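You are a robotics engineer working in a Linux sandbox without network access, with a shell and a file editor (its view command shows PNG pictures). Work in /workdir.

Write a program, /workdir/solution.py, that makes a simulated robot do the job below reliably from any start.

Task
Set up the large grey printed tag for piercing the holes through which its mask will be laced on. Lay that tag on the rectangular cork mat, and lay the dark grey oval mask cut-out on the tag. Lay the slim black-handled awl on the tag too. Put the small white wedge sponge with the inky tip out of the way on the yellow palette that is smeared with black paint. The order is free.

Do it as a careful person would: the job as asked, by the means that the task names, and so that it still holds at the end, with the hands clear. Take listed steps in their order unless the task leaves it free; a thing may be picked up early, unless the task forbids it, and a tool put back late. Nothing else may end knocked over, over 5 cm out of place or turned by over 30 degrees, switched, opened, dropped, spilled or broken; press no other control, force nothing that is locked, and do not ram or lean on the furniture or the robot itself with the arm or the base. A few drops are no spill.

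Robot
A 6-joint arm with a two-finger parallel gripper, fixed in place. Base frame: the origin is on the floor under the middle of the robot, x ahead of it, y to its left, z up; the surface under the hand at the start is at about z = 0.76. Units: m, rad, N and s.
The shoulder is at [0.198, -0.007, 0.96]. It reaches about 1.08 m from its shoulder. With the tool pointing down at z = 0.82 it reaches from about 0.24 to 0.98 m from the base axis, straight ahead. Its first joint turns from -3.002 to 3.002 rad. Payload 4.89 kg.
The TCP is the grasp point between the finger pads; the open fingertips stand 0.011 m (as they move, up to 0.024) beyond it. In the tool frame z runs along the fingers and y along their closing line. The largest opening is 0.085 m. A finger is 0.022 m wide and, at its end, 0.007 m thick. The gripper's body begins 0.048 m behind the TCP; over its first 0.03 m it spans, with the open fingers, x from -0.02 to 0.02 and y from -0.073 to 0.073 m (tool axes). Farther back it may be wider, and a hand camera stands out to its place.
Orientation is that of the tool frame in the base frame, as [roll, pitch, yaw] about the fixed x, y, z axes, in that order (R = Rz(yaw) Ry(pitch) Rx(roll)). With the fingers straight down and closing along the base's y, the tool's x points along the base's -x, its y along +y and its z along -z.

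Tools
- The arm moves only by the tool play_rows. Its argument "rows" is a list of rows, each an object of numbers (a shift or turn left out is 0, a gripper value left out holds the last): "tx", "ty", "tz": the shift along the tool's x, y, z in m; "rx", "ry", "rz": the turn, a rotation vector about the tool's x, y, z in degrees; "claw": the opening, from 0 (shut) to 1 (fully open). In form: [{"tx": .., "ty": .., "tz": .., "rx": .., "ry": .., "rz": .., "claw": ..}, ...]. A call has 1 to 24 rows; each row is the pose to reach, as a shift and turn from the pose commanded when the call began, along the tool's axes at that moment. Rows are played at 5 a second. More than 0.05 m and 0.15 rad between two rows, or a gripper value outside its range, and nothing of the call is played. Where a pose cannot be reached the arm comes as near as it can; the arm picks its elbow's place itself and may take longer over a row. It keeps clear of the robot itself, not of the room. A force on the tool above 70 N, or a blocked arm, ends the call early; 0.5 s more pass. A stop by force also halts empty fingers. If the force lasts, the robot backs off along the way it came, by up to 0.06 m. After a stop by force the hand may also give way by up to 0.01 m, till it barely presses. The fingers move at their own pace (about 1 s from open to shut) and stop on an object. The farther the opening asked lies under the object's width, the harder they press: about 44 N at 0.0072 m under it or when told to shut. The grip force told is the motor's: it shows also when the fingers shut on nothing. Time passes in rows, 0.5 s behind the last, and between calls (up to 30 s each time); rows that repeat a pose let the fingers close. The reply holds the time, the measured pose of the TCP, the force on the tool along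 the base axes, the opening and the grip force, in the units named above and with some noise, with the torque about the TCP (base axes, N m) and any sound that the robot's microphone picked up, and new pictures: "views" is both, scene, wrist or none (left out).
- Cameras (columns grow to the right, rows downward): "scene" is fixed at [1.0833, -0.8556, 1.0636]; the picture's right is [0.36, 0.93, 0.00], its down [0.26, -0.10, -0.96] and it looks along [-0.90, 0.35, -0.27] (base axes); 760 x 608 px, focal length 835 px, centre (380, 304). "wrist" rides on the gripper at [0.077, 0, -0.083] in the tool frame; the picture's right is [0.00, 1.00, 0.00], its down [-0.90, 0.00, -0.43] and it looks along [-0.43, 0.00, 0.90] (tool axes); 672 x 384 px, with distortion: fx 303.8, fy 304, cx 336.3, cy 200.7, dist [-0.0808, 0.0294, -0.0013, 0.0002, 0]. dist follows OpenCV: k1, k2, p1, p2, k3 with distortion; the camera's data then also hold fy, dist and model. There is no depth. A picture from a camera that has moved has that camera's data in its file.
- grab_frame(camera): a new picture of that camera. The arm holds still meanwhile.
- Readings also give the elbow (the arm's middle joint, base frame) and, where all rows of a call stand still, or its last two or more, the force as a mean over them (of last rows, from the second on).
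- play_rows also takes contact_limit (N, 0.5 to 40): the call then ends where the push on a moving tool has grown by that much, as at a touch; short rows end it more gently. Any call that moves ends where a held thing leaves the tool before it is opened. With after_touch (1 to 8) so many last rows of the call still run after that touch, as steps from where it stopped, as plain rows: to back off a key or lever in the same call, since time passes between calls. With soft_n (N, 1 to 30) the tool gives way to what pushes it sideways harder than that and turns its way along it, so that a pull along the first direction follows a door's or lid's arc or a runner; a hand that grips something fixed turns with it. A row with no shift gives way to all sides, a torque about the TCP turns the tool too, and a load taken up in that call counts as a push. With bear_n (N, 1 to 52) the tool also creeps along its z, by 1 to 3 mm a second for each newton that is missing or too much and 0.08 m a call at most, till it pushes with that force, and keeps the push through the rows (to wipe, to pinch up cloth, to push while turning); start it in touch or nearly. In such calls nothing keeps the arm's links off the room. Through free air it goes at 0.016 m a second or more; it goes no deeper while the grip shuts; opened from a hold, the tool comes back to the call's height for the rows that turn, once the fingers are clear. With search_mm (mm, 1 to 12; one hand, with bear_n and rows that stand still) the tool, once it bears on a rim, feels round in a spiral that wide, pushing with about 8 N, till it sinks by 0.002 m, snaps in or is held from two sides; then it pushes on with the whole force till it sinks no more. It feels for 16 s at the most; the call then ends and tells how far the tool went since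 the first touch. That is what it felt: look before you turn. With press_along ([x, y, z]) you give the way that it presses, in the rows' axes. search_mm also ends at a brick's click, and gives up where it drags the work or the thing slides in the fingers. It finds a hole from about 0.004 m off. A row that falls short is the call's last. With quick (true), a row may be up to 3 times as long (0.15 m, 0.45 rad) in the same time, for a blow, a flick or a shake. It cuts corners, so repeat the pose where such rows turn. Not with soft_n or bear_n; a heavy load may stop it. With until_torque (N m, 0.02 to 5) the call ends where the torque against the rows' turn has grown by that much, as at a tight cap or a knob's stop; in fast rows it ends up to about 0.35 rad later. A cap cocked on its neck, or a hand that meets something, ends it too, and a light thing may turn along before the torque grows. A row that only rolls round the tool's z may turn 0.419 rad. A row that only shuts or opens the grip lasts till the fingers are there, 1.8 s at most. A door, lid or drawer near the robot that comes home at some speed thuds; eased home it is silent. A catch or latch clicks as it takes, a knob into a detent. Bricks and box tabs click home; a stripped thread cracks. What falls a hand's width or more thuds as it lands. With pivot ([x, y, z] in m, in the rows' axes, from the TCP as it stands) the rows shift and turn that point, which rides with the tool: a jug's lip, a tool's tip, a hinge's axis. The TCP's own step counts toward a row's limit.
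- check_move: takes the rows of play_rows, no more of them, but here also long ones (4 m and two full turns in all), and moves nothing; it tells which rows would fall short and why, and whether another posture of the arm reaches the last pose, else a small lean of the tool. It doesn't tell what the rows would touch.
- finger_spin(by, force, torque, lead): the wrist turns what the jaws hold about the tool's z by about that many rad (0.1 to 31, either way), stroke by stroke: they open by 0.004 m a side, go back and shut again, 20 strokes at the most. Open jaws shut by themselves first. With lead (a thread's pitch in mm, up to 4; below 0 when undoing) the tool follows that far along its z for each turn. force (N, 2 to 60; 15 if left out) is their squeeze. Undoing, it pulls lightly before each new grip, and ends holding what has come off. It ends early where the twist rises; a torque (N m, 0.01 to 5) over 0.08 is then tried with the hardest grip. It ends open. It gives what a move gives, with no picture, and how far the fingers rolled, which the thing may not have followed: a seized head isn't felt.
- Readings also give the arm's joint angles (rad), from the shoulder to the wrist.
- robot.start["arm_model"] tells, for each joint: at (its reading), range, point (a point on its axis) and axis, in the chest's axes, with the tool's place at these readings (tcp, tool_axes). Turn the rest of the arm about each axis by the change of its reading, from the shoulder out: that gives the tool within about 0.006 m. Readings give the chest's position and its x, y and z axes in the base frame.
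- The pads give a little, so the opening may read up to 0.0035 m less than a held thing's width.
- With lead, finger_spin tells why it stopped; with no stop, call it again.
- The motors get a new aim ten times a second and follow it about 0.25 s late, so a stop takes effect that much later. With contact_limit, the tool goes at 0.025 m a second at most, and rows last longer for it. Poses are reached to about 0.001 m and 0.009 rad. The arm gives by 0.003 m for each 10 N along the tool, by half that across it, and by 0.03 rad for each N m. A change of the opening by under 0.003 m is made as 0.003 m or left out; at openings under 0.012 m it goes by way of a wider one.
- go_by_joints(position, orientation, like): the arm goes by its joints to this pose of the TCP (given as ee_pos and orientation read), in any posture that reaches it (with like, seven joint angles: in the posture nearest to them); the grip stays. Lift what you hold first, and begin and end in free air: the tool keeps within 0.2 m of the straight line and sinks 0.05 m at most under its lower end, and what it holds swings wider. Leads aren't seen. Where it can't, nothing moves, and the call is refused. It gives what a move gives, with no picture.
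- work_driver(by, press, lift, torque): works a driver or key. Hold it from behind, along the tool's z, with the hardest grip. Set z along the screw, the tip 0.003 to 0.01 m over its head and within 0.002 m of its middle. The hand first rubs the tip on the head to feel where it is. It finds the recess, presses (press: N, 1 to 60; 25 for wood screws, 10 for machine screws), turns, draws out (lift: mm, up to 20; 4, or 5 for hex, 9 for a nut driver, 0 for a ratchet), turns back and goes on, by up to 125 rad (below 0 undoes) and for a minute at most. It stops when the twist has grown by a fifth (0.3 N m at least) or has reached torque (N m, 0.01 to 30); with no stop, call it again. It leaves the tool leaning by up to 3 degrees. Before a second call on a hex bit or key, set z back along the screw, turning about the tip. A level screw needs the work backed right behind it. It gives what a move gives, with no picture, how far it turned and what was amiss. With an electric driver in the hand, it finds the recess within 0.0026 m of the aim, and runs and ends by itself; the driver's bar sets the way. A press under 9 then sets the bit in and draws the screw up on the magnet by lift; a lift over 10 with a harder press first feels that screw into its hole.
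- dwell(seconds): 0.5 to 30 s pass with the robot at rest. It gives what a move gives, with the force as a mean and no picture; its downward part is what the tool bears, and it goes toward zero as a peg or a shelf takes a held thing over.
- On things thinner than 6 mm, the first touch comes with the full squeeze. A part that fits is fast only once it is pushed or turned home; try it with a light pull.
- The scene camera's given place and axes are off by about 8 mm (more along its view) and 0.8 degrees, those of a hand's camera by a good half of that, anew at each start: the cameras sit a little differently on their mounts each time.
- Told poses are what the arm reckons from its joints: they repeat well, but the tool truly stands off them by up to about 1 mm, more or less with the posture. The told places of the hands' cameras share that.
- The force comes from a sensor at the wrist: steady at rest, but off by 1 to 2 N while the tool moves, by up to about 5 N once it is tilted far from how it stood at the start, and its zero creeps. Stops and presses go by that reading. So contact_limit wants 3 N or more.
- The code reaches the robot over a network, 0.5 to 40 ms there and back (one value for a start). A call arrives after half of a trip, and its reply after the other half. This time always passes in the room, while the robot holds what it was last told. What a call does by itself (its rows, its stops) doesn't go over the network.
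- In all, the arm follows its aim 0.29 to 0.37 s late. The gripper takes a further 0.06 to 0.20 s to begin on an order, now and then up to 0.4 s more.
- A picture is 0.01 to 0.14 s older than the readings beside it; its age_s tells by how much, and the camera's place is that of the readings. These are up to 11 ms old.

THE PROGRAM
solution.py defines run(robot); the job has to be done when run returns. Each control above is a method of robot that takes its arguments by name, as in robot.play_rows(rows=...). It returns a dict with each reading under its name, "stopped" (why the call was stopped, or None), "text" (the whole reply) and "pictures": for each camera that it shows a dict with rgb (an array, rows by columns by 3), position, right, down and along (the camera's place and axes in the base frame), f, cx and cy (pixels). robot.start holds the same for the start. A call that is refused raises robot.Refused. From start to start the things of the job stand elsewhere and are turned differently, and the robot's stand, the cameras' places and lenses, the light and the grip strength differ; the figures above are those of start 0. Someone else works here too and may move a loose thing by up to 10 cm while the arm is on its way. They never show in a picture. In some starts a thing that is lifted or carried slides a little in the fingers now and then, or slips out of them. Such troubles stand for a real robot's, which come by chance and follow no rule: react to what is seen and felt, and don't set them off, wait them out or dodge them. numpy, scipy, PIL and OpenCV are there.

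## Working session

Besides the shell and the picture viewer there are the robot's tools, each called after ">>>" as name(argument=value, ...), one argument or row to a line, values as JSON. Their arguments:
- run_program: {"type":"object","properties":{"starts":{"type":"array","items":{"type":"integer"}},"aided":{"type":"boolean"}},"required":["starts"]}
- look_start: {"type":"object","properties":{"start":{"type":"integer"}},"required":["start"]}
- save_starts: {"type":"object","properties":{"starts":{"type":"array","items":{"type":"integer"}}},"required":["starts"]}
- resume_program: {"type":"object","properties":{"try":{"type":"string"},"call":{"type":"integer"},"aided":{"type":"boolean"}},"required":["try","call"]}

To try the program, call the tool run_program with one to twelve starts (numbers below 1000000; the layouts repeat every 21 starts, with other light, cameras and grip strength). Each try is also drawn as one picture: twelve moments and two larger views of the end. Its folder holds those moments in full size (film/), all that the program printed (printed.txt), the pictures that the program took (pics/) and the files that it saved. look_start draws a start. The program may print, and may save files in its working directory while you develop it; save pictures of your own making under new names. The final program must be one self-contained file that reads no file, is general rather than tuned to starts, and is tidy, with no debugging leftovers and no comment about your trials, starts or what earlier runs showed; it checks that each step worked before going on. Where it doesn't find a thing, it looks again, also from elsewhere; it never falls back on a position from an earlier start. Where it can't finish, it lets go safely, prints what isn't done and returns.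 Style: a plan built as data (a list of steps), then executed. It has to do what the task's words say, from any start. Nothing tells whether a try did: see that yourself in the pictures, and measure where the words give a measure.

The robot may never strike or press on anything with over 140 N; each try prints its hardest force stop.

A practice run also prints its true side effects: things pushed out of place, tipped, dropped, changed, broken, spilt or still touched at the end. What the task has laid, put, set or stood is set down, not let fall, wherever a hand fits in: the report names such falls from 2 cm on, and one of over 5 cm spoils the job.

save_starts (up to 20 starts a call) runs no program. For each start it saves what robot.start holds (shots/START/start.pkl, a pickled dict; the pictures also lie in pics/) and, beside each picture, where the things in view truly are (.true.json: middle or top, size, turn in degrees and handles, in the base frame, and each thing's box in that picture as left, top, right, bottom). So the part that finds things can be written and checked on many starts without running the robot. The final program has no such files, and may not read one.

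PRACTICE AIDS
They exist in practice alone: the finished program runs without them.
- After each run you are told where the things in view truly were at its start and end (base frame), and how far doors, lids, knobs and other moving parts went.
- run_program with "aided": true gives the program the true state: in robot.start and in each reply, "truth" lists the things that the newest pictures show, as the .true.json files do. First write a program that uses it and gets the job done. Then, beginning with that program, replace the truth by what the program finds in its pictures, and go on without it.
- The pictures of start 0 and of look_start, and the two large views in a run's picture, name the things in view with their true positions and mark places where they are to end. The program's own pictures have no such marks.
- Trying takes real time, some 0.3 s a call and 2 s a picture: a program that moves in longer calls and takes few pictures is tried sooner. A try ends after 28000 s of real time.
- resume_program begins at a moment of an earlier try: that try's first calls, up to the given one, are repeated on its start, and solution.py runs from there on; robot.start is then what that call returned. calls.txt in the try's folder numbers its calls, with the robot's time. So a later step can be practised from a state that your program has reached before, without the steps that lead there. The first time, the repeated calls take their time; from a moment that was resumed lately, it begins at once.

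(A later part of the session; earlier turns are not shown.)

```bash
cd /workdir && cat dev/p4.py dev/p5.py
```

```text
# ------------------------------------------------------------------- bench

class Bench:
    """The table's top and edge, what stands on it, and where the job's things were last seen."""

    def __init__(self, views, centre):
        self.table = centre[2]
        self.grid = Grid(centre, 0.54, 0.002)
        self.places = {}
        maps = cues(views, self.grid)
        white = np.percentile(maps["light"][maps["seen"] > 0], 90)
        dark = cv2.morphologyEx((blur(maps["light"], 1) < white - 1.0).astype(np.uint8), cv2.MORPH_OPEN, disc(15))
        patches = ndimage.label(dark)[0]
        floor = patches == 1 + np.bincount(patches.ravel())[1:].argmax()
        self.insets = (ndimage.distance_transform_edt(~floor) - ndimage.distance_transform_edt(floor)) * self.grid.pitch
        self.heights = relief(views, self.grid) * (self.insets > 0.012)
        light, paint = maps["light"], cv2.dilate(shrink(maps["dark"] > 0.5, 5).astype(np.uint8), disc(17))
        self.contours = blur(np.abs(blur(light, 0.6) - blur(light, 1.6)), 0.8) > 0.0125
        self.strewn = self.contours & (self.insets > 0.015) & (paint == 0)
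        self.gather()

    def gather(self):
        """The tops of what stands on the table as points, and a map of what lies flat on it: not specks or paint."""
        tops = cv2.dilate(self.heights, np.ones((2, 2)))[::2, ::2]
        rows, cols = np.nonzero(tops > 0.013)
        self.clutter = self.grid.world(2 * cols - 0.5, 2 * rows - 0.5) + UP * tops[rows, cols, None]
        patches = ndimage.label(cv2.dilate(self.strewn.astype(np.uint8), disc(1)), np.ones((3, 3)))[0]
        large = self.strewn & (np.bincount(patches.ravel())[patches] > 450)
        self.litter = cv2.dilate(cv2.morphologyEx(large.astype(np.float32), cv2.MORPH_CLOSE, disc(20)), disc(3))

    def read(self, layer, points):
        col, row = np.moveaxis(self.grid.pixel(points), -1, 0)
        return ndimage.map_coordinates(layer, [np.atleast_1d(row), np.atleast_1d(col)], order=1, mode="nearest")

    def inset(self, points):
        """How far points lie inside the table's edge; negative beyond it."""
        return self.read(self.insets, points)

    def take_out(self, place):
        """Remove a thing of the job from the maps; what holds it up stays under its middle."""
        covered = self.grid.stencil(place.outline, margin=0.014)
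        self.heights[covered & (self.heights < place.top - self.table + 0.015)] = 0
        self.strewn[covered] = False
        if self.is_raised(place):
            middle = np.rint(self.grid.pixel(place.at)).astype(int)
            cv2.circle(self.heights, tuple(map(int, middle)), 7, place.at[2] - self.table, -1)
        self.gather()

    def is_raised(self, place):
        return place.at[2] > self.table + 0.02

    def supports(self, thing):
        """The places of the things that this one may lie on."""
        under = {TAG: [MAT], MASK: [TAG, MAT], AWL: [TAG, MAT], SPONGE: [PALETTE, TAG, MAT]}.get(thing, [])
        return [self.places[other] for other in under if other in self.places]

    def level(self, thing, point):
        """The height of what a thing lies on at that point."""
        return max([self.table] + [place.top for place in self.supports(thing) if place.depth(point)[0] > 0])

    def taken(self, points, *ignored):
        """Which of the points on the table are covered by something."""
        covered = (self.read(self.litter, points) > 0.5) | (self.read(self.heights, points) > 0.007)
        for thing, place in self.places.items():
            if thing not in ignored:
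                covered |= place.depth(points) > -0.004
        return covered

    def hazards(self, place):
        """What it costs to slide a card from this place over each pixel: litter a little, what stands up much."""
        others = [other.outline for thing, other in self.places.items()
                  if thing in (MAT, PALETTE, TAG) and thing is not place.thing]
        bumps = (self.heights > 0.007) | self.grid.stencil(*others)
        return (0.01 * self.litter + 0.05 * bumps) * ~self.grid.stencil(place.outline, margin=0.002)

    def brinks(self, place):
        """Places where a card overhangs the edge yet stays put: straight along its axes, or anywhere with a twist.

        Yields the effort of getting there, the place, and the margin that the fingers are to keep from the table.
        """
        keep = min(0.018, 0.13 * place.thing.length)
        lengths = np.arange(0.005, 0.5, 0.005)
        for direction in place.yaw + np.arange(4) * np.pi / 2:
            insets = self.inset(place.at + np.outer(lengths, heading(direction)))
            for length, inset in zip(lengths[:(insets < keep).argmax()], insets):
                if inset < keep + 0.018:
                    yield 5 * length, place.moved(heading(direction) * length), 0.012 if inset > keep + 0.005 else 0.006
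        points = self.grid.points(np.abs(self.insets - keep - 0.003) < self.grid.pitch / 2)
        points = points[np.unique(np.rint(points / 0.03), axis=0, return_index=True)[1]]
        for point, twist in itertools.product(points, np.radians(np.arange(-80, 81, 20))):
            if gap(point, place.at) < 0.5:
                brink = Place(place.thing, at_height(point, place.at[2]), place.yaw + twist)
                yield 1 + 5 * gap(point, place.at) + abs(twist), brink, 0.006

    def obstacles(self, *ignored):
        loose = [place.filled() + UP * thing.thickness for thing, place in self.places.items()
                 if thing not in ignored and place.top > self.table + 0.012]
        return np.vstack([self.clutter] + loose)

    def over_table(self, balls):
        """The least room between the balls and the table."""
        return float(np.min(np.hypot(np.maximum(balls[:, 2] - self.table, 0),
                                     np.maximum(-self.inset(balls[:, :3]), 0)) - balls[:, 3]))

    def raised_spots(self):
        """Middles of level patches above the table."""
        for height in np.arange(0.012, 0.1, 0.003):
            patches, count = ndimage.label(np.abs(self.heights - height) < 0.002)
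            for index in np.nonzero(np.bincount(patches.ravel())[1:] > 60)[0] + 1:
                row, col = ndimage.center_of_mass(patches == index)
                yield self.grid.world(col, row) + UP * height

    def search(self, thing, views):
        """The best fit of a thing anywhere on the table."""
        regions = [(self.grid.centre, 0.46)]
        regions += [(at_height(under.at, under.top), under.thing.radius) for under in self.supports(thing)]
        if thing is MASK:
            regions += [(spot - UP * lower, 0.03) for spot in self.raised_spots() for lower in (0, 0.002)]
        fits = [find(thing, views, centre, reach) for centre, reach in regions]
        return max(fits, key=lambda place: place.score)


def room(balls, tops):
    """The least room between balls and upright pins with these tops; 5 cm at the most."""
    low, high = (balls[:, :3] - balls[:, 3:] - 0.05).min(0), (balls[:, :3] + balls[:, 3:] + 0.05).max(0)
    tops = tops[np.all(tops > low, 1) & np.all(tops[:, :2] < high[:2], 1)]
    if not len(tops):
        return 0.05
    offsets = balls[:, None, :3] - tops
    offsets[..., 2] = np.maximum(offsets[..., 2], 0)
    return float(min(0.05, (np.linalg.norm(offsets, axis=2).min(1) - balls[:, 3]).min()))


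def balls_at(pose, load=None):
    """The hand's balls, and those of what it holds, in the base frame."""
    balls = hand_balls(pose.opening) if load is None else np.vstack([hand_balls(pose.opening), load])
    return np.column_stack([pose.world(balls[:, :3]), balls[:, 3]])

# ------------------------------------------------------------------- grips

def placed(pose, place):
    """A pose given in a thing's own axes, for the thing at that place."""
    spin = turn(UP * place.yaw)
    return Pose(place.at + spin @ pose.at, spin @ pose.axes, pose.opening)


def leaning(yaw, roll, tilt):
    return downward(yaw) @ turn(np.radians([roll, tilt, 0]))


def standing(point, axes, openings, floor):
    """The pose whose axis runs through the point and whose fingertips come down to the floor at these openings."""
    lowest = min((axes @ [x, y * (opening / 2 + 0.007), finger_reach(opening)])[2]
                 for x in (-0.011, 0.011) for y in (-1, 1) for opening in openings)
    return Pose(point + axes[:, 2] * (floor - lowest - point[2]) / axes[2, 2], axes, openings[0])


@dataclass
class Pinch:
    """A grip from above across a thick thing; poses are in the thing's own axes."""
    thing: Thing
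    pose: Pose
    shut: float
    release: float
    cost: float

    @property
    def carrying(self):
        return self.pose.opened(self.shut)

    def load(self):
        """The thing as balls in the tool frame, a quarter longer in case it slides in the fingers."""
        radius = self.thing.thickness / 2
        scale = [1.25 - radius / self.thing.length, 1 - radius / self.thing.width, 1]
        middle = Place(self.thing, UP * radius, 0).filled() * scale
        return np.column_stack([(middle - self.pose.at) @ self.pose.axes, np.full(len(middle), radius)])

    def taking(self):
        return [self.pose.moved(UP * 0.07), self.pose.moved(UP * 0.03), self.pose]

    def laying(self):
        return [self.pose.opened(self.release).moved(UP * rise) for rise in (0.06, 0.03, 0)]


def wedge_overlap(pose):
    """How far, on average, the higher fingertip reaches down the side of the sponge, which tapers from its inky end."""
    tips = [[x, side * pose.opening / 2, finger_reach(pose.opening)] for side in (-1, 1) for x in (-0.009, 0, 0.009)]
    along, _, height = pose.world(np.array(tips)).T
    top = np.interp(along / SPONGE.length, [-0.5, 0.5], [0.003, SPONGE.thickness])
    return np.maximum(top - height, 0).reshape(2, 3).mean(1).min()


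def pinches(thing):
    """The grips on the awl or the sponge, upright and leaning.  A sponge that is squeezed hard clings to a pad."""
    along, wide, shut, release = {AWL: (0.0, 0.03, 0.0, 0.022), SPONGE: (0.006, 0.042, 0.0195, 0.038)}[thing]
    for yaw, roll, tilt in itertools.product((0, np.pi), (0, 4, -4, 8, -8, 12, -12), (0, 12, -12, 18, -18, 24, -24)):
        pose = standing(np.array([along, 0, 0.007]), leaning(yaw, roll, tilt), (wide, shut or thing.width), 0.0015)
        shallow = max(0.007 - wedge_overlap(pose.opened(shut)), 0) if thing is SPONGE else 0
        if shallow < 0.003:
            yield Pinch(thing, pose, shut, release, 0.0003 * abs(roll) + 0.0002 * abs(tilt) + 3 * shallow)


class Bite:
    """A grip by the faces of a card, at a rim that overhangs; poses are in the card's own axes."""
    SCOOP_PITCH, LAY_PITCH, LEAVE_PITCH = np.radians([35, 42, 62])
    WIDE, DEPTH = 0.028, 0.017
    shut = 0.0

    def __init__(self, thing, yaw, aside, side):
        self.thing, self.yaw, self.aside, self.side = thing, yaw, aside, side
        self.ahead, self.left = heading(yaw), heading(yaw + np.pi / 2)
        rim = trace(thing.outline)[0]
        along, across = rim @ self.ahead[:2], rim @ self.left[:2]
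        near = along[np.abs(across - aside) < 0.011].min()
        self.rim, self.span = self.ahead * near + self.left * aside, along.max() - near
        self.cost = 0.05 * abs(aside) + 0.01 * abs(np.sin(2 * yaw))

    def under(self, point, pitch, opening, depth):
        """The pose with this point on the lower pad, depth behind its tip."""
        axes = slanted(self.yaw, pitch, self.side)
        normal = self.ahead * np.sin(pitch) + UP * np.cos(pitch)
        return Pose(point + axes[:, 2] * (depth - finger_reach(opening)) + normal * opening / 2, axes, opening)

    def tipped(self, angle, span=None):
        """Where the rim is when the card is tipped up about a line span ahead of it."""
        return self.rim + (span or self.span) * (self.ahead * (1 - np.cos(angle)) + UP * np.sin(angle))

    @property
    def carrying(self):
        return self.under(self.tipped(self.LAY_PITCH), self.LAY_PITCH, 0, self.DEPTH - 0.001)

    def load(self):
        points = Place(self.thing, -self.rim, 0).filled(0.012)
        ahead = points @ self.ahead + finger_reach(0) - self.DEPTH
        return np.column_stack([self.side * points @ self.left, 0 * ahead, ahead, np.full(len(ahead), 0.002)])

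    def taking(self):
        pose = self.under(self.rim, self.SCOOP_PITCH, self.WIDE, self.DEPTH)
        beside = pose.moved(-self.ahead * 0.027)
        return [beside.moved(UP * 0.08), beside, pose]

    def shutting(self, on_post):
        """Shut and tip the card up.  On a narrow post it is tipped as the fingers close, so that the post stays."""
        pitch = self.SCOOP_PITCH
        if on_post:
            stages = [(4, 0.024), (8, 0.02), (12, 0.016), (16, 0.012), (28, 0), (35, 0)]
            return [self.under(self.tipped(np.radians(angle), 0.68 * self.span), pitch, opening, self.DEPTH)
                    for angle, opening in stages]
        angles = np.linspace(min(self.WIDE / 2 / self.span, pitch), pitch, 4)[1:]
        return [self.taking()[-1].opened(0)] * 3 + [self.under(self.tipped(a), pitch, 0, self.DEPTH) for a in angles]

    def letting_down(self):
        """With the far edge down and the fingers open: lower the rim, then slip the finger out from under it."""
        pitch, depth = self.LAY_PITCH, self.DEPTH - 0.001
        lowest = np.arcsin(min((depth * np.sin(pitch) + 0.007 * np.cos(pitch) + 0.002) / self.span, 0.6))
        way = [self.under(self.tipped(angle), pitch, self.WIDE, depth)
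               for angle in np.linspace(max(pitch - self.WIDE / 2 / self.span, lowest), lowest, 8)]
        tip = self.tipped(lowest) + way[0].axes[:, 2] * depth
        way += [self.under(tip, angle, self.WIDE, 0) for angle in np.linspace(pitch, self.LEAVE_PITCH, 7)]
        return way + [way[-1].moved(-self.ahead * 0.025)]

    def laying(self):
        way = self.letting_down()
        return [self.carrying.moved(UP * 0.03), way[0], way[7], way[-1], way[-1].moved(UP * 0.06)]

    def aimed(self, goal):
        """Where to aim: a card creeps ahead as it is let down, and turns if it is held off its middle."""
        creep = heading(goal.yaw + self.yaw) * 0.04 * self.span
        return Place(self.thing, goal.at - creep, goal.yaw + 2.3 * self.aside)


def bites(thing):
    """A card is taken square to its sides; the oval mask also aslant."""
    for yaw, side in itertools.product(np.radians(np.arange(0, 360, 22.5 if thing is MASK else 90)), (-1, 1)):
        breadth = np.ptp(thing.outline @ heading(yaw + np.pi / 2)[:2])
        outmost = breadth / 2 - min(0.02, breadth / 6)
        for aside in (0, outmost, -outmost, 0.75 * outmost, -0.75 * outmost):
            yield Bite(thing, yaw, aside, side)


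def slide(place, end, bow):
    """A card's places on its way to the end, bowed to one side; in stretches of 13 cm at the most."""
    line, twist = end.at - place.at, end.yaw - place.yaw
    count = int(max(np.linalg.norm(line) + abs(bow), 0.13 * abs(twist)) / 0.13) + 1
    aside = heading(bearing(line) + np.pi / 2) * bow
    way = [Place(place.thing, place.at + line * part + aside * np.sin(np.pi * part), place.yaw + twist * part)
           for part in np.linspace(0, 1, 3 * count + 1)]
    return [way[first:first + 4] for first in range(0, 3 * count, 3)]


def routes(place, end):
    """A card's ways to the end as (extra effort, stretches): straight, bowed, or with a sidestep at first."""
    for bow in (0, 0.04, -0.04, 0.08, -0.08):
        yield 25 * abs(bow), slide(place, end, bow)
    for length, direction in itertools.product((0.03, 0.06, 0.1), np.radians(np.arange(0, 360, 30))):
        aside = place.moved(heading(direction) * length)
        yield 1.5 + 5 * length, slide(place, aside, 0) + slide(aside, end, 0)


# ------------------------------------------------------------------- goals

def on_paint(worker):
    """Places for the sponge on the palette's paint, clear of what else lies there; each with its cost."""
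    palette = worker.bench.places[PALETTE]
    grid = Grid(palette.at + UP * PALETTE.rise, PALETTE.radius, 0.002)
    maps = cues([worker.seen_in[PALETTE]], grid)
    points = grid.points(maps["black"] > 0.5)
    paint = points[palette.depth(points) > 0.004]
    middle = at_height(paint.mean(0) if len(paint) > 50 else palette.at, palette.top)
    for shift, yaw in itertools.product((0, 0.008, -0.008, 0.016, -0.016), np.radians(np.arange(0, 360, 20))):
        yield (0.15 * abs(shift) + 0.008 * abs(np.sin(yaw)),
               Place(SPONGE, middle + heading(palette.yaw) * shift, palette.yaw + yaw))


def square_on_mat(worker):
    """Places for the tag on the mat's middle, with their sides in line."""
    mat = worker.bench.places[MAT]
    for along, yaw in itertools.product((0, 0.008, -0.008), (0, np.pi)):
        yield 0.6 * abs(along), Place(TAG, at_height(mat.world([along, 0]), mat.top), mat.yaw + yaw)


def on_far_half(worker):
    """Places for the mask that leave the near strip of the tag to the awl."""
    tag = worker.bench.places[TAG]
    away = heading(tag.yaw + np.pi / 2)
    away *= np.sign(away @ (tag.at - worker.arm.chain.base))
    for along, yaw in itertools.product((0, 0.025, -0.025), np.radians(np.arange(0, 360, 15))):
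        breadth = np.abs(MASK.outline @ [np.sin(yaw), np.cos(yaw)]).max()
        shift = heading(tag.yaw) * along + away * max(TAG.width / 2 - breadth - 0.005, 0)
        yield 0.05 * abs(along) + 0.5 * breadth, Place(MASK, at_height(tag.at + shift, tag.top), tag.yaw + yaw)


def beside_mask(worker):
    """Places for the awl along the tag, between the mask and the tag's rim."""
    tag, mask = worker.bench.places[TAG], worker.bench.places.get(MASK)
    for aside, yaw in itertools.product(np.arange(-0.032, 0.033, 0.002), (0, np.pi)):
        spare = TAG.width / 2 - abs(aside)
        if mask is not None and tag.depth(mask.at)[0] > -0.03:
            across = tag.own(mask.outline)[:, 1]
            spare = min(spare, max(aside - across.max(), across.min() - aside) - 0.003)
        yield 0.02 - spare, Place(AWL, at_height(tag.world([0, aside]), tag.top), tag.yaw + yaw)


def out_of_the_way(bench, place, keep_clear):
    """Bare places on the table near a thing that has to make way."""
    steps = np.arange(-0.24, 0.241, 0.03)
    others = [other.filled() for thing, other in bench.places.items() if thing is not place.thing]
    others = np.vstack([keep_clear] + others)
    for x, y, yaw in itertools.product(steps, steps, np.radians([0, 35, -35, 70, -70])):
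        spot = Place(place.thing, at_height(place.at + [x, y, 0], bench.table), place.yaw + yaw)
        points = spot.filled(0.012)
        if bench.inset(points).min() > 0.025 and bench.read(bench.heights, points).max() < 0.005:
            if room(np.column_stack([points, np.zeros(len(points))]), others + UP) > 0.035:
                yield 0.04 * np.hypot(x, y) + 0.002 * abs(yaw) + 0.04 * bench.read(bench.litter, points).mean(), spot
```

```bash
cd /workdir && cat dev/p6.py
```

```text
# ------------------------------------------------------ moving and looking

WANTED_ROOM = 0.014


def look_pose(point, height, yaw, opening, slant=np.zeros(3)):
    """The camera over the point, which then shows in the part of the picture that the fingers leave free."""
    axes = turn(slant) @ leaning(yaw, 0, 13)
    return Pose(point + turn(slant) @ UP * height - axes @ CAMERA_AT, axes, opening)


class Scout:
    """Travels over the table without touching anything, and keeps track of the things on it."""

    def __init__(self, robot):
        self.robot, self.arm = robot, Arm(robot)
        self.mount = np.zeros(6)
        self.bench = None
        self.grip = None
        self.fresh = []
        self.seen_in = {}
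        self.alarms = {}
        scene = robot.start["pictures"]["scene"]
        ray = np.add(scene["along"], np.multiply(scene["down"], (0.6 * len(scene["rgb"]) - scene["cy"]) / scene["f"]))
        self.centre = scene["position"] + ray * (TABLE_GUESS - scene["position"][2]) / ray[2]

    @property
    def idle_opening(self):
        return self.grip.shut if self.grip else FULL_OPENING

    def route(self, goal, floor, aside):
        """Up to the floor, across, and down; None if that is out of reach.  A load goes with a bow to one side."""
        chain, start = self.arm.chain, self.arm.aim
        ends, (first, last) = zip(self.arm.raised(start, floor), self.arm.raised(goal, floor))
        line, rotation = ends[1].at - ends[0].at, turn_between(start.axes, goal.axes)
        halfway = turn_between(start.axes @ turn(rotation / 2), chain.forward((first + last) / 2)[1])
        count = int(max(np.abs(last - first).max() / 0.11, (np.linalg.norm(line) + 2 * abs(aside)) / 0.025)) + 1
        way = [ends[0]]
        for part in np.arange(1, count) / count:
            at, axes = chain.forward(first + (last - first) * part)[:2]
            if self.grip:
                at = ends[0].at + line * part + heading(bearing(line) + np.pi / 2) * aside * np.sin(np.pi * part)
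                axes = start.axes @ turn(rotation * part) if np.linalg.norm(halfway) < 1.2 else axes
            way.append(Pose(at, axes, start.opening + (goal.opening - start.opening) * part))
        if self.grip and any(chain.solve(pose) is None for pose in way[2::3]):
            return None
        return way + [ends[1], goal]

    def clearance(self, pose, tops):
        """The least room around the hand and its load."""
        if not self.grip:
            return room(balls_at(pose), tops)
        balls = balls_at(pose, self.grip.load)
        return min(room(balls, tops), self.bench.over_table(balls))

    def overflight(self, way):
        """The share of the way on which the load hangs over something that stands on the table."""
        points = np.vstack([pose.world(self.grip.load[:, :3]) for pose in way])
        return float(np.mean(self.bench.read(self.bench.heights, points) > 0.013))

    def travel(self, goal):
        """An empty hand goes high over everything; a load stays low, and goes round what stands in its way."""
        start = self.arm.aim
        floor = min(start.at[2], goal.at[2])
        if not self.grip and gap(start.at, goal.at) > 0.03:
            floor = max(floor, self.centre[2] + 0.14)
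        tops = self.bench.obstacles(self.grip and self.grip.thing) if self.bench else np.zeros((0, 3))
        ends = [(pose.at, self.clearance(pose, tops) - 0.003) for pose in (start, goal)]
        bows = (0, 0.04, -0.04, 0.08, -0.08, 0.12, -0.12) if self.grip else (0,)
        choices = [(lift + 0.3 * abs(bow), lift, bow) for lift in np.arange(0, 0.2, 0.02) for bow in bows]
        best, least_cost = None, np.inf
        for effort, lift, bow in sorted(choices):
            way = self.route(goal, floor + lift, bow) if effort < least_cost else None
            if way:
                wanted = [min([0.018] + [spare + 0.15 * gap(pose.at, at) for at, spare in ends]) for pose in way]
                lack = max(np.subtract(wanted, [self.clearance(pose, tops) for pose in way]).max(), 0)
                cost = effort + 25 * lack + (0.5 * self.overflight(way) if self.grip else 0)
                if lack < 0.01 and cost < least_cost:
                    best, least_cost = way, cost
                    chosen = lift, bow  #DEV
        if best is None:
            raise Trouble("there is no free way for the hand")
        dev('travel', np.round(goal.at, 3), 'lift %.2f aside %.2f room %.3f' % (*chosen, min(self.clearance(p, tops) for p in best))) if self.grip else 0  #DEV
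        self.arm.move(*best, stride=0.03 if self.grip else 0.045)
        self.arm.settle()

    def choose(self, options, *ignored, least=-0.003):
        """Of (cost, poses, result), the result with the best balance of cost and room that is in reach."""
        chain, tops = self.arm.chain, self.bench.obstacles(*ignored)
        best, best_value = None, -np.inf
        for cost, poses, result in sorted(options, key=lambda option: option[0]):
            if WANTED_ROOM - cost <= best_value:
                break
            poses = poses() if callable(poses) else poses
            spare = min([WANTED_ROOM] + [room(balls_at(pose), tops) for pose in poses])
            stops = sum(any(pose.is_near(stop, 0.05, 0.15) for pose in poses) for stop in self.arm.blocked)
            cost += 0.01 * stops
            if spare < least or stops > 2 or spare - cost <= best_value:
                continue
            solutions = (chain.solve(pose, JOINT_SPARE) for pose in poses)
            angles = list(itertools.takewhile(lambda q: q is not None, solutions))
            if len(angles) == len(poses):
                wrists = np.vstack([chain.wrist_balls(q) for q in angles])
                cost += 0.008 * (np.ptp(angles, axis=0)[5] > np.pi)
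                if spare - cost > best_value and min(room(wrists, tops), self.bench.over_table(wrists)) > 0:
                    best, best_value = result, spare - cost
                    self.why = 'room %.4f cost %.4f' % (spare, cost)  #DEV
        return best

    def picture(self):
        view = View(self.robot.grab_frame(camera="wrist")["pictures"]["wrist"], self.mount, self.arm.pose.opening)
        devshot(self, view)  #DEV
        return view

    def arc(self, farther, facing):
        """Six camera poses on an arc around the robot, about the part of the table that the scene camera faces."""
        chain, poses = self.arm.chain, []
        distance, middle = gap(self.centre, chain.base), bearing(self.centre - chain.base)
        for angle in middle + np.radians(np.arange(-35, 36, 2)):
            points = (chain.base + heading(angle) * (distance + farther - nearer) + UP * self.centre[2]
                      for nearer in np.arange(0, 0.2, 0.02))
            choices = (look_pose(point, 0.36, angle + facing, self.idle_opening) for point in points)
            poses += itertools.islice(filter(chain.reaches, choices), 1)
        return [poses[round(index)] for index in np.linspace(0, len(poses) - 1, 6)] if poses else []

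    def survey(self):
        """Pictures of the table from three arcs."""
        views = []
        for farther, facing in ((-0.16, 1.5 * np.pi), (0.03, np.pi), (0.2, 0.5 * np.pi)):
            poses = self.arc(farther, facing)
            if poses and gap(poses[-1].at, self.arm.aim.at) < gap(poses[0].at, self.arm.aim.at):
                poses.reverse()
            for pose in poses:
                self.travel(pose)
                views.append(self.picture())
        return views

    def touch_down(self, pose, deeper=0.012):
        """Lower the hand to just over the pose, then on until it meets something."""
        self.arm.move(pose.moved(UP * 0.009), stride=0.015)
        stopped = self.arm.play([pose.moved(-UP * deeper)], stride=0.002, contact_limit=3.5)
        if not stopped or "changed by" not in stopped:
            raise Trouble(stopped or "nothing was felt where the surface should be")

    def feel_table(self):
        """The table's height, by a light touch on a bare spot; a second spot is tried if the first one surprises."""
        bench, touched = self.bench, []
        bare = ~bench.contours & (bench.litter == 0) & (bench.insets > 0.03)
        spots = bench.grid.points(ndimage.distance_transform_edt(bare) * bench.grid.pitch > 0.02, 10)
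        for _ in range(2):
            poses = [standing(spot, downward(bearing(self.arm.chain.base - spot)), [0.03], bench.table + 0.015)
                     for spot in spots if all(gap(spot, other) > 0.1 for other in touched)]
            options = [(0.05 * gap(pose.at, self.centre), [pose.moved(UP * 0.04), pose], pose) for pose in poses]
            pose = self.choose(options)
            if pose is None:
                break
            self.travel(pose.moved(UP * 0.04))
            self.touch_down(pose, 0.03)
            touched.append(self.arm.pose.at - UP * finger_reach(pose.opening))
            self.arm.move(pose.moved(UP * 0.04))
            if abs(touched[0][2] - bench.table) < 0.002:
                break
        return min((point[2] for point in touched), default=bench.table)

    def chart(self, views):
        """Map the table anew and search it for the things whose places are not known."""
        earlier, self.bench = self.bench, Bench(views, self.centre)
        known = earlier.places
        for thing in (MAT, PALETTE, TAG, MASK, AWL, SPONGE):
            place = known.get(thing) or self.bench.search(thing, views)
            devplace('survey', place)  #DEV
            if thing in known or place.score >= 0.8 * thing.least_score:
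                self.bench.take_out(place)
                self.bench.places[thing] = place
        if known:
            self.bench.strewn |= earlier.strewn
            self.bench.gather()

    def explore(self):
        """Learn the camera's mount, the table and the places of all things."""
        self.arm.leave_mast()
        self.arm.move(self.arm.raised(self.arm.aim, self.centre[2] + 0.24)[0].opened(FULL_OPENING))
        views = self.survey()
        self.mount[:] = calibrate(views, self.centre)
        self.bench = Bench(views, self.centre)
        self.centre = at_height(self.centre, self.feel_table())
        self.mount[:] = calibrate(views, self.centre)
        dev('table %.4f' % self.centre[2], np.round(self.mount, 4))  #DEV
        self.chart(views)

    def look(self, place, apart_from):
        """A picture of a place from above, taken well away from these earlier ones."""
        outward = heading(bearing(place.at - self.arm.chain.base) - np.pi / 2)
        along = heading(bearing(place.at - self.arm.chain.base))
        slants = [outward * b for b in (0, 0.2, 0.4)]
        slants += [along * a + outward * b for a in (0.3, -0.3) for b in (0, 0.25)]
        height = 0.25 + 0.5 * place.thing.radius
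        options = []
        for yaw, slant in itertools.product(np.radians(np.arange(0, 360, 15)), slants):
            pose = look_pose(place.at, height, yaw, self.idle_opening, slant)
            camera = pose.world(CAMERA_AT)
            breadth = np.abs((place.outline - place.at) @ heading(yaw)).max()
            cost = (0.02 * np.linalg.norm(slant) + 0.5 * max(breadth - 0.065, 0)
                    + 0.002 * np.linalg.norm(turn_between(self.arm.aim.axes, pose.axes))
                    + sum(max(0.12 - gap(camera, view.told_at), 0) for view in apart_from))
            options.append((cost, [pose], pose))
        pose = self.choose(options)
        if pose is None:
            raise Trouble(f"the camera cannot get over the {place.thing.name}")
        self.travel(pose)
        self.fresh.append(self.picture())
        return self.fresh[-1]

    def spot(self, expected, views, reach):
        """The best fit near the expected place, at the height that the thing has there."""
        thing, bench = expected.thing, self.bench
        near, far = (find(thing, views[-1:], expected.at, radius) for radius in (0.012, reach))
        place = near if near.is_like(expected, 0.01) and near.score > 0.8 * far.score else far
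        level = bench.level(thing, place.at)
        if thing is MASK and len(views) > 1:
            place = max((views[-1].slid(place, z) for z in np.arange(bench.table, bench.table + 0.08, 0.001)),
                        key=lambda p: likeness(views[-2:], p.outline, Grid(p.at + UP * thing.rise, 0.06, 0.001)) or 0)
            level = place.at[2] if bench.is_raised(place) else bench.level(thing, place.at)
        if abs(level - expected.at[2]) > 0.002:
            place = find(thing, views[-1:], views[-1].slid(place, level).at, 0.02)
        devplace('spot', place)  #DEV
        return views[-1].slid(place, level)

    def follow(self, expected):
        """A thing's place from a picture that shows all of it; looks from up to four sides.  None if it is gone."""
        thing, views, known = expected.thing, [], expected
        for attempt in range(4):
            reusable = [view for view in self.fresh if not views and view.shows(expected)]
            views.append(reusable[-1] if reusable else self.look(expected, views))
            if thing is MASK and attempt == 0 and self.bench.is_raised(expected):
                views.append(self.look(expected, views))
            place = self.spot(expected, views, 0.13 if attempt < 2 else 0.2)
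            unmoved = place.is_like(known, 0.01)
            if place.score >= thing.least_score * (0.7 if unmoved else 1):
                if views[-1].shows(place) and (unmoved or thing is not MASK or len(views) > 1):
                    self.seen_in[thing] = views[-1]
                    return place
                expected = place
        return None

    def locate(self, thing):
        """Where a thing lies now.  Looks where it was, then from other sides, then all over the table."""
        place = self.follow(self.bench.places[thing]) if thing in self.bench.places else None
        if place is None:
            self.bench.places.pop(thing, None)
            self.chart(self.survey())
            place = self.follow(self.bench.places[thing]) if thing in self.bench.places else None
        if place is None:
            raise Trouble(f"the {thing.name} is nowhere to be seen")
        self.bench.places[thing] = place
        return place

    def doubts(self, place, check, failed):
        """Whether a failed check counts: not if it has just given a false alarm at the same place."""
        earlier = self.alarms.pop((check, place.thing), None)
        if failed and not (earlier and earlier.is_like(place, 0.006)):
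            self.alarms[check, place.thing] = place
        return (check, place.thing) in self.alarms

    def confirm(self, thing):
        """A last look before touching: raises Trouble if the thing seems moved."""
        place = self.bench.places[thing]
        grid = Grid(place.at + UP * thing.rise, thing.radius + 0.02, 0.001)
        alike = likeness([self.seen_in[thing], self.picture()], place.outline, grid, slack=2)
        dev('confirm', thing.name, alike and round(alike, 2))  #DEV
        self.fresh = []
        if self.doubts(place, "place", alike is not None and alike < 0.3):
            raise Trouble(f"the {thing.name} has been moved")
```

```bash
cd /workdir && cat dev/p7.py; cat build.sh dev/hooks.py
```

```text
# ---------------------------------------------------------------- handling

PUSH_FORCE, DRAG_FORCE, FELT_FORCE = 3.5, 6.0, 0.45


@dataclass
class Step:
    """Lay one thing on another."""
    thing: Thing
    onto: Thing
    goals: object        # yields (cost, place) for the thing
    core: float          # share of the thing's outline that has to lie over the support

    def __str__(self):
        return f"lay the {self.thing.name} on the {self.onto.name}"


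class Worker(Scout):
    """Takes things up and lays them down."""

    def feel_load(self):
        """Whether the load is in the fingers.  The soft sponge is squeezed a little more until it is felt."""
        arm, grip = self.arm, self.grip
        if grip.thing is not SPONGE:
            return arm.reading["opening"] > (0.008 if grip.thing is AWL else 0.00025)
        while arm.reading["finger_force"] < FELT_FORCE and grip.shut > 0.01:
            grip.shut -= 0.0035
            arm.play([arm.aim.opened(grip.shut)] * 3)
        return arm.reading["finger_force"] >= FELT_FORCE

    def awl_offset(self):
        """How far from its middle the awl is held, by where the black handle ends on the camera's side."""
        view, held = self.picture(), self.grip.pose
        along, across = np.meshgrid(np.arange(0.014, 0.086, 0.001), np.linspace(-0.004, 0.004, 7))
        strip = np.dstack([along * np.sign(held.axes[0, 0]), across, np.full_like(along, 0.01)])
        light = np.median(view.sample(brightness(view.rgb), self.arm.pose.world((strip - held.at) @ held.axes)), 0)
        end = along[0, 2 + np.append(light[4:] - light[:-4] > 0.7, True).argmax()]
        dev('hold: end %.3f' % end, np.round(light[::3] - light[:8].min(), 1).tolist())  #DEV
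        return abs(end - HANDLE_LENGTH / 2)

    def plan_transfer(self, place, grips, goals, *ignored, least=-0.003):
        """A grip and a goal such that the hand fits in at both ends, with at least this much room."""
        goals, options = sorted(goals, key=lambda goal: goal[0])[:120], []
        for grip in grips:
            taking, laying = [placed(pose, place) for pose in grip.taking()] if place else [], grip.laying()
            if not taking or self.choose([(0, taking, True)], grip.thing, *ignored, least=least):
                options += [(grip.cost + cost, functools.partial(both_ends, taking, laying, goal), (grip, goal))
                            for cost, goal in goals]
        return self.choose(options, grips[0].thing, *ignored, least=least) if grips else None

    def take(self, place, grip):
        """Grip the thing, lift it a little, and check that it has come along."""
        arm = self.arm
        over, near, there = (placed(pose, place) for pose in grip.taking())
        self.travel(over)
        self.confirm(place.thing)
        if isinstance(grip, Pinch):
            arm.move(near, stride=0.02)
            arm.move(there, stride=0.005, contact_limit=6)
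            arm.set_opening(grip.shut)
        else:
            arm.move(near.moved(UP * 0.025), stride=0.02)
            arm.move(near, there, stride=0.005, contact_limit=6)
            arm.move(*(placed(pose, place) for pose in grip.shutting(self.bench.is_raised(place))), stride=0.006)
        self.grip = grip
        if self.feel_load():
            arm.move(arm.aim.moved(UP * 0.028), stride=0.01)
        dev('took', place.thing.name, arm.reading['opening'], arm.reading['finger_force'])  #DEV
        if not self.feel_load():
            raise Trouble(f"the {place.thing.name} is not in the fingers")
        if place.thing is AWL and self.doubts(place, "hold", self.awl_offset() > 0.018):
            self.let_go()
            raise Trouble("the awl was taken off its middle")

    def lay(self, goal, support=None):
        """Carry the load to the goal, lower it until it touches, and let go."""
        arm, grip = self.arm, self.grip
        aim = goal if isinstance(grip, Pinch) else grip.aimed(goal)
        self.travel(placed(grip.carrying, aim).moved(UP * 0.025))
        dev('over', goal.thing.name, arm.reading['opening'], arm.reading['finger_force'])  #DEV
        if not self.feel_load():
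            raise Trouble(f"the {goal.thing.name} is no longer in the fingers")
        if support:
            self.confirm(support)
        there = placed(grip.carrying, aim)
        if isinstance(grip, Pinch):
            arm.move(there.moved(UP * 0.009), stride=0.015)
            arm.play([there], stride=0.002, contact_limit=3.5)
        else:
            self.touch_down(there)
        dev('touch dz %.4f' % (arm.pose.at[2] - there.at[2]), arm.reading['contact_force'])  #DEV
        self.bench.places[goal.thing], self.grip, self.fresh = goal, None, []
        if isinstance(grip, Pinch):
            arm.set_opening(grip.release)
            arm.move(arm.aim.moved(UP * 0.02), stride=0.005)
        else:
            arm.set_opening(grip.WIDE)
            arm.move(*(placed(pose, aim) for pose in grip.letting_down()), stride=0.004, swing=0.06)
        arm.move(placed(grip.laying()[0 if isinstance(grip, Pinch) else -1], aim), stride=0.025)

    def move_thick(self, thing, goals, support=None):
        """The awl and the sponge are pinched from above."""
        place = self.locate(thing)
        plan = self.plan_transfer(place, list(pinches(thing)), goals)
        if plan is None:
            raise Trouble(f"the hand does not fit in at the {thing.name} or where it is to go")
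        dev('plan', thing.name, self.why, 'grip cost %.4f' % plan[0].cost)  #DEV
        self.take(place, plan[0])
        self.lay(plan[1], support)

    def free_bites(self, place, margin):
        """The bites at which the lower finger passes the table by this margin."""
        return [bite for bite in bites(place.thing)
                if all(self.bench.over_table(balls_at(placed(pose, place))) > margin for pose in bite.taking()[1:])]

    def pushing(self, stretch):
        """The poses and the force that slide a card: from behind its rim, or by a drag on its face, on a bare track."""
        bench, place = self.bench, stretch[0]
        direction = bearing(place.own(stretch[-1].at))
        ahead, left, opening = heading(direction), heading(direction + np.pi / 2), 0.3 * max(place.thing.width, 0.06)
        rear, tips = (place.thing.outline @ ahead[:2]).min(), np.outer([-1, 0, 1], left) * (opening / 2 + 0.007)
        styles = []
        for share, aside in itertools.product((0.4, 0, 0.7, -0.4, -0.7), (0, 0.02, -0.02, 0.05, -0.05)):
            point = ahead * rear * share + left * aside
            if place.depth(place.world(point + tips)).min() > 0.001:
                styles.append((0.01 + 0.004 * abs(share - 0.4) + 0.1 * abs(aside), [point] * 4, DRAG_FORCE))
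        square = abs(np.sin(direction * (2 if place.thing is TAG else 1))) + abs(stretch[-1].yaw - place.yaw) < 0.001
        behind = place.world(np.vstack([ahead * (rear - back) + tips for back in (0.01, 0.03)]))
        if square and place.at[2] < bench.table + 0.004 and not bench.taken(behind, place.thing).any():
            styles.append((0, np.outer(rear - np.linspace(0.017, 0.011, 4), ahead), PUSH_FORCE))
        options = []
        for cost, points, force in styles:
            track = np.vstack([there.world(point + tips) for there, point in zip(stretch, points)])
            if bench.inset(track).min() <= 0:
                continue
            cost += 0.05 * bench.read(bench.litter, track).mean()
            for flip, tilt in itertools.product((0, np.pi), (0, 12, -12, 24, -24)):
                axes = leaning(direction + flip, 0, tilt)
                way = [placed(standing(point, axes, [opening], 0), there) for there, point in zip(stretch, points)]
                poses = [way[0].moved(UP * 0.06)] + way
                options.append((cost + 0.0004 * abs(tilt) + 0.0001 * flip, poses, (way, force)))
        return self.choose(options, AWL, place.thing)

    def stroke(self, thing, way, force):
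        """Move the fingertips along the table with a steady force on it, so that they neither ride up nor slip."""
        arm = self.arm
        self.travel(way[0].moved(UP * 0.06))
        unloaded = arm.reading["contact_force"][2]
        self.confirm(thing)
        self.touch_down(way[0])
        for last, pose in zip(way, way[1:]):
            missing = force - (arm.reading["contact_force"][2] - unloaded)
            dev('   push F %.1f z %.4f' % (force - missing, arm.pose.at[2]))  #DEV
            pressed = arm.aim.moved(-UP * np.clip(0.0003 * missing, -0.001, 0.00035 * force))
            onward = pose.moved(UP * (pressed.at[2] - pose.at[2]))
            with contextlib.suppress(Slip):
                arm.move(pressed, onward, stride=0.005, swing=0.04, contact_limit=force + 14)
            card, twist = self.bench.places[thing], turn_between(last.axes, pose.axes) @ last.axes[2]
            self.bench.places[thing] = Place(thing, card.at + pose.at - last.at, card.yaw + twist)
        lifted = arm.aim.moved(UP * 0.006 + 0.001 * heading(bearing(way[0].at - way[-1].at)))
        with contextlib.suppress(Slip):
            arm.move(lifted)
        arm.move(lifted.moved(UP * 0.06))

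    def plan_slide(self, place, goals):
        """The cheapest slide to where the card can be taken: its first stroke, and the points that it needs clear."""
        bench, hazards = self.bench, self.bench.hazards(place)
        best, least_cost = None, np.inf
        for effort, end, margin in sorted(bench.brinks(place), key=lambda brink: brink[0]):
            if effort >= least_cost:
                break
            grips = self.free_bites(end, margin)
            roomy = self.plan_transfer(end, grips, goals, AWL, least=0.006)
            plan = roomy or self.plan_transfer(end, grips, goals, AWL)
            for extra, stretches in routes(place, end) if plan else []:
                cost, way = effort + extra + (0 if roomy else 0.5), sum(stretches, [])
                insets = bench.inset([there.at for there in way])
                if cost >= least_cost or insets.min() < min(insets[0], insets[-1]) - 0.002:
                    continue
                swept = bench.grid.stencil(*(np.vstack([a.outline, b.outline]) for a, b in zip(way, way[1:])))
                cost += hazards[swept].sum()
                if cost < least_cost and all(map(self.pushing, stretches)):
                    hand = np.vstack([balls_at(placed(pose, end))[:, :3] for pose in plan[0].taking()])
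                    needed = np.vstack([bench.grid.points(swept, 2), hand[hand[:, 2] < bench.table + 0.035]])
                    best, least_cost = (self.pushing(stretches[0]), needed), cost
                    why = 'slide cost %.1f effort %.1f extra %.2f to %s twist %.0f stretches %d F %.1f' % (cost, effort, extra, np.round(end.at[:2], 3), np.degrees(end.yaw - place.yaw), len(stretches), best[0][1])  #DEV
        if best is None:
            raise Trouble(f"there is no way to slide the {place.thing.name} to the table's edge")
        dev(why)  #DEV
        return best

    def in_the_way(self, points):
        """The awl or the sponge, if it lies on the table among these points."""
        for thing in (AWL, SPONGE):
            place = self.bench.places.get(thing)
            if place and place.at[2] < self.bench.table + 0.004 and place.depth(points).max() > -0.14:
                place = self.locate(thing)
                if place.depth(points).max() > -0.014:
                    return place
        return None

    def move_card(self, thing, goals, support):
        """A card is taken where it overhangs; from the bare table it is first slid to the edge, a stretch at a time."""
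        goals = list(goals)
        for _ in range(12):
            place = self.locate(thing)
            plan = self.plan_transfer(place, self.free_bites(place, 0.004), goals)
            if plan:
                dev('plan', thing.name, self.why, 'bite', round(np.degrees(plan[0].yaw + place.yaw)), round(plan[0].aside, 3), plan[0].side, 'lay', round(np.degrees(wrap(plan[0].yaw + plan[1].yaw))))  #DEV
                self.take(place, plan[0])
                return self.lay(plan[1], support)
            if self.bench.is_raised(place):
                break
            stroke, needed = self.plan_slide(place, goals)
            blocking = self.in_the_way(needed)
            if blocking:
                self.move_thick(blocking.thing, out_of_the_way(self.bench, blocking, needed))
            else:
                self.stroke(thing, *stroke)
        raise Trouble(f"the fingers cannot get under the {thing.name}")

    def straighten(self, card, support):
        """Push the corner of a card that sticks out the most back to the rim of its support."""
        corners = support.own(card.outline)
        beyond = np.abs(corners) - [support.thing.length / 2, support.thing.width / 2]
        options = []
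        for corner, axis in zip(*np.nonzero(beyond > 0.3 * beyond.max())):
            outward, sideways = np.eye(2)[[axis, 1 - axis]] * np.sign(corners[corner])
            point = support.world(corners[corner] - sideways * 0.012 + outward * 0.018)
            direction = bearing(support.world(-outward) - support.at)
            for flip, tilt in itertools.product((0, np.pi), (0, 12, -12, 24, -24, 36, -36)):
                axes = leaning(direction + flip, 0, tilt)
                first = standing(at_height(point, card.at[2]), axes, [0.012], self.bench.table)
                shift = heading(direction) * min(beyond[corner, axis] + 0.017 - 0.011 / np.cos(np.radians(tilt)), 0.07)
                cost = 0.0003 * abs(tilt) + 0.5 * (beyond.max() - beyond[corner, axis])
                way = [first.moved(shift * part) for part in (0, 0.5, 1)]
                options.append((cost, [first.moved(UP * 0.06)] + way, (way, 2.5)))
        stroke = self.choose(options, card.thing)
        if stroke is None:
            raise Trouble(f"the hand cannot get at the {card.thing.name}'s rim")
        self.stroke(card.thing, *stroke)

    def overhang(self, step):
        """How far the thing's core sticks out over its support, as the pictures show it now."""
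        support, place = self.locate(step.onto), self.locate(step.thing)
        return -support.depth(place.world(step.thing.outline * step.core)).min()

    def advance(self, step):
        """One try at a step."""
        if self.grip and self.grip.thing is not step.thing:
            return self.let_go()
        support = self.locate(step.onto)
        if self.grip:
            plan = self.plan_transfer(None, [self.grip], step.goals(self))
            return self.lay(plan[1], step.onto) if plan else self.let_go()
        if step.thing is TAG and support.depth(self.locate(TAG).filled()).max() > 0.02:
            return self.straighten(self.bench.places[TAG], support)
        (self.move_card if step.thing in (TAG, MASK) else self.move_thick)(step.thing, step.goals(self), step.onto)

    def prepare(self):
        """Explore the table; returns what stands against that, or None."""
        for _ in range(3):
            try:
                return self.explore()
            except (Trouble, self.robot.Refused) as trouble:
                dev('TROUBLE', str(trouble)[:150])  #DEV
                problem = str(trouble)
                self.back_off()
        return problem

    def perform(self, step):
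        """Work at a step until the pictures show it done; returns what stands against that, or None."""
        problem = None
        for attempt in range(10):
            try:
                places = self.bench.places
                near = all(thing in places for thing in (step.thing, step.onto)) and \
                    places[step.onto].depth(places[step.thing].at)[0] > -0.02
                if near and not self.grip:
                    overhang = self.overhang(step)
                    dev('overhang', step.thing.name, round(overhang, 4))  #DEV
                    if overhang < 0.003 + 0.001 * attempt:
                        return None
                    problem = f"it sticks out by {overhang:.3f} m"
                if attempt < 9:
                    self.advance(step)
            except (Trouble, self.robot.Refused) as trouble:
                dev('TROUBLE', str(trouble)[:150])  #DEV
                problem = str(trouble)
                print(f"Setback while trying to {step}: {problem}")
                self.back_off()
        self.let_go()
        return problem or "it is not on there"

    def drop_grip(self):
        """The load has left the fingers: expect it on what lies under them."""
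        aim, thing, self.grip = self.arm.aim, self.grip.thing, None
        below = aim.at + aim.axes[:, 2] * 0.03
        self.bench.places[thing] = Place(thing, at_height(below, self.bench.level(thing, below)), 0)

    def back_off(self):
        """After trouble: find out whether the load is still there, and rise clear."""
        arm, self.fresh = self.arm, []
        arm.settle()
        if self.grip and not self.feel_load():
            self.drop_grip()
        if not self.grip:
            arm.play([arm.aim.opened(max(arm.aim.opening, 0.03))] * 2)
        floor = min(arm.aim.at[2] + (0.02 if self.grip else 0.06), self.centre[2] + 0.14)
        arm.play([arm.raised(arm.aim, floor)[0]], stride=0.01)

    def let_go(self):
        """Set a load down on whatever is under it."""
        arm = self.arm
        if self.grip:
            arm.play([arm.aim.moved(-UP * 0.2)], stride=0.002, contact_limit=3.5)
            arm.play([arm.aim.opened(max(arm.aim.opening + 0.016, 0.03))] * 3)
            self.drop_grip()
            self.back_off()


def both_ends(taking, laying, goal):
    """All poses of a transfer that have to be free and in reach."""
    return [placed(pose, goal) for pose in laying] + taking


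# -------------------------------------------------------------------- plan

PLAN = [
    Step(TAG, MAT, square_on_mat, 1.0),
    Step(MASK, TAG, on_far_half, 0.6),
    Step(AWL, TAG, beside_mask, 0.6),
    Step(SPONGE, PALETTE, on_paint, 0.5),
]


def run(robot):
    """Do the plan's steps, then go through them once more to see that each still holds."""
    worker = Worker(robot)
    problem = worker.prepare()
    if problem:
        print(f"Nothing is done ({problem}).")
        return
    problems = {}
    for step in PLAN + PLAN:
        dev('== %s  t=%s' % (step, worker.arm.reading['time_s']))  #DEV
        if not problems.get(step.thing):
            problems[step.thing] = "its support is not in place" if problems.get(step.onto) else worker.perform(step)
    for step in PLAN:
        if problems[step.thing]:
            print(f"Not done: {step} ({problems[step.thing]}).")
#!/bin/bash
cd /workdir
if [ "$1" = final ]; then cat dev/p[0-7].py | grep -v '#DEV' > solution.py; else
 cat dev/p[0-7].py dev/tail.py > solution.py
 if [ -n "$1" ]; then (echo "SEED=0"; cat dev/hooks.py; echo "$1") >> solution.py; fi
fi
python3 -m py_compile solution.py && wc -l solution.py; rm -rf __pycache__

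RNG=None
def rng(w):
    global RNG
    if RNG is None: RNG=np.random.default_rng(int(abs(w.robot.start['pictures']['scene']['position'][0])*1e7)+SEED)
    return RNG
_travel=Scout.travel
def travel(self,goal):
    if self.grip and self.grip.thing.name in DROP:
        lo,hi=DROP.pop(self.grip.thing.name); f=rng(self).uniform(lo,hi); dev('TEST drop at %.2f'%f)
        arm=self.arm; mv=arm.move
        def part(*way,**k):
            mv(*way[:max(1,int(len(way)*f))],**k); o=arm.aim
            arm.play([o.opened(0.05)]*4)
            if not isinstance(self.grip,Pinch):
                arm.play([arm.aim.moved(-arm.aim.axes[:,2]*0.05)],quick=True,stride=0.1)
            arm.play([arm.aim.opened(0)]*3)
            raise Trouble('test: the held thing left the tool')
        arm.move=part
        try: _travel(self,goal)
        finally: del arm.move
    _travel(self,goal)
Scout.travel=travel
_explore=Scout.explore
def explore(self):
    _explore(self)
    if SHOVE:
        p=self.bench.places[TAG]; r=rng(self)
        while 1:
            sh=heading(r.uniform(0,6.28))*r.uniform(0.05,0.11); a=r.uniform(-1,1)*SHOVE
            q=Place(TAG,p.at+sh,p.yaw+a)
            if not self.bench.taken(q.filled(),TAG).any(): break
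        dev('TEST shove',np.round(sh,3),round(np.degrees(a)))
        first=standing(p.at,downward(p.yaw+np.pi/2),[0.04],p.at[2])
        if not self.arm.chain.reaches(first): first=standing(p.at,downward(p.yaw-np.pi/2),[0.04],p.at[2])
        self.travel(first.moved(UP*0.06)); self.touch_down(first); o=self.arm.aim.moved(-UP*0.004)
        e=Pose(o.at+sh,turn(UP*a)@o.axes,o.opening)
        for _ in range(4):
            if not self.arm.play([e],stride=0.005,swing=0.04): break
        self.arm.play([self.arm.aim.moved(UP*0.01)]); self.arm.move(self.arm.aim.moved(UP*0.07))
Scout.explore=explore

RESUME=None
_init=Scout.__init__
def init(self,robot):
    if RESUME is None: return _init(self,robot)
    now=robot.start; robot.start=pickle.load(open('/workdir/shots/%d/start.pkl'%(RESUME%21),'rb')); _init(self,robot)
    self.arm.reading=now; self.arm.aim=self.arm.pose
Scout.__init__=init

def only_look():
    global _run
    def _run(robot):
        w=Worker(robot); w.prepare()
        t=TRUTH[NAMES['mask']]; c=np.array(t['centre']); dev('truth',t)
        p=Place(MASK,c,0); v=w.look(p,[]); w.look(p,[v])

TOPPLE=0
_take=Worker.take
def take(self,place,grip):
    global TOPPLE
    _take(self,place,grip)
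    if place.thing is SPONGE and TOPPLE:
        TOPPLE-=1; arm=self.arm; r=rng(self)
        o=arm.aim.moved(np.array([0.09,0.09,0.035])); arm.move(o)
        for yaw in r.permutation(np.arange(0,360,20)):
            s=r.choice([-1,1]); ax=turn(UP*np.radians(yaw))@turn(heading(place.yaw)*s*np.radians(62))@o.axes
            at=np.array([o.at[0]+r.uniform(-.02,.08),o.at[1]+r.uniform(-.02,.06),self.bench.table+0.045]); p=Pose(at,ax,o.opening)
            if self.choose([(0,[p,p.opened(0.045),p.moved(UP*0.06)],True)],SPONGE,least=0.005) and self.bench.over_table(balls_at(p.opened(0.045)))>0.003 and abs(wrap(np.radians(yaw)))<1.8: break
        dev('TEST topple',yaw,s); arm.move(o.moved(UP*0.05),p.moved(UP*0.06),p); arm.set_opening(0.045); arm.move(arm.aim.moved(-ax[:,2]*0.04)); arm.set_opening(0.0195)
        raise Trouble('test: toppled')
Worker.take=take

OFFSET=[]
_take2=Worker.take
def take2(self,place,grip):
    if place.thing is AWL and OFFSET:
        d=OFFSET.pop(0); dev('TEST offset',d); place=place.moved(heading(place.yaw)*d)
    _take2(self,place,grip)
Worker.take=take2
```

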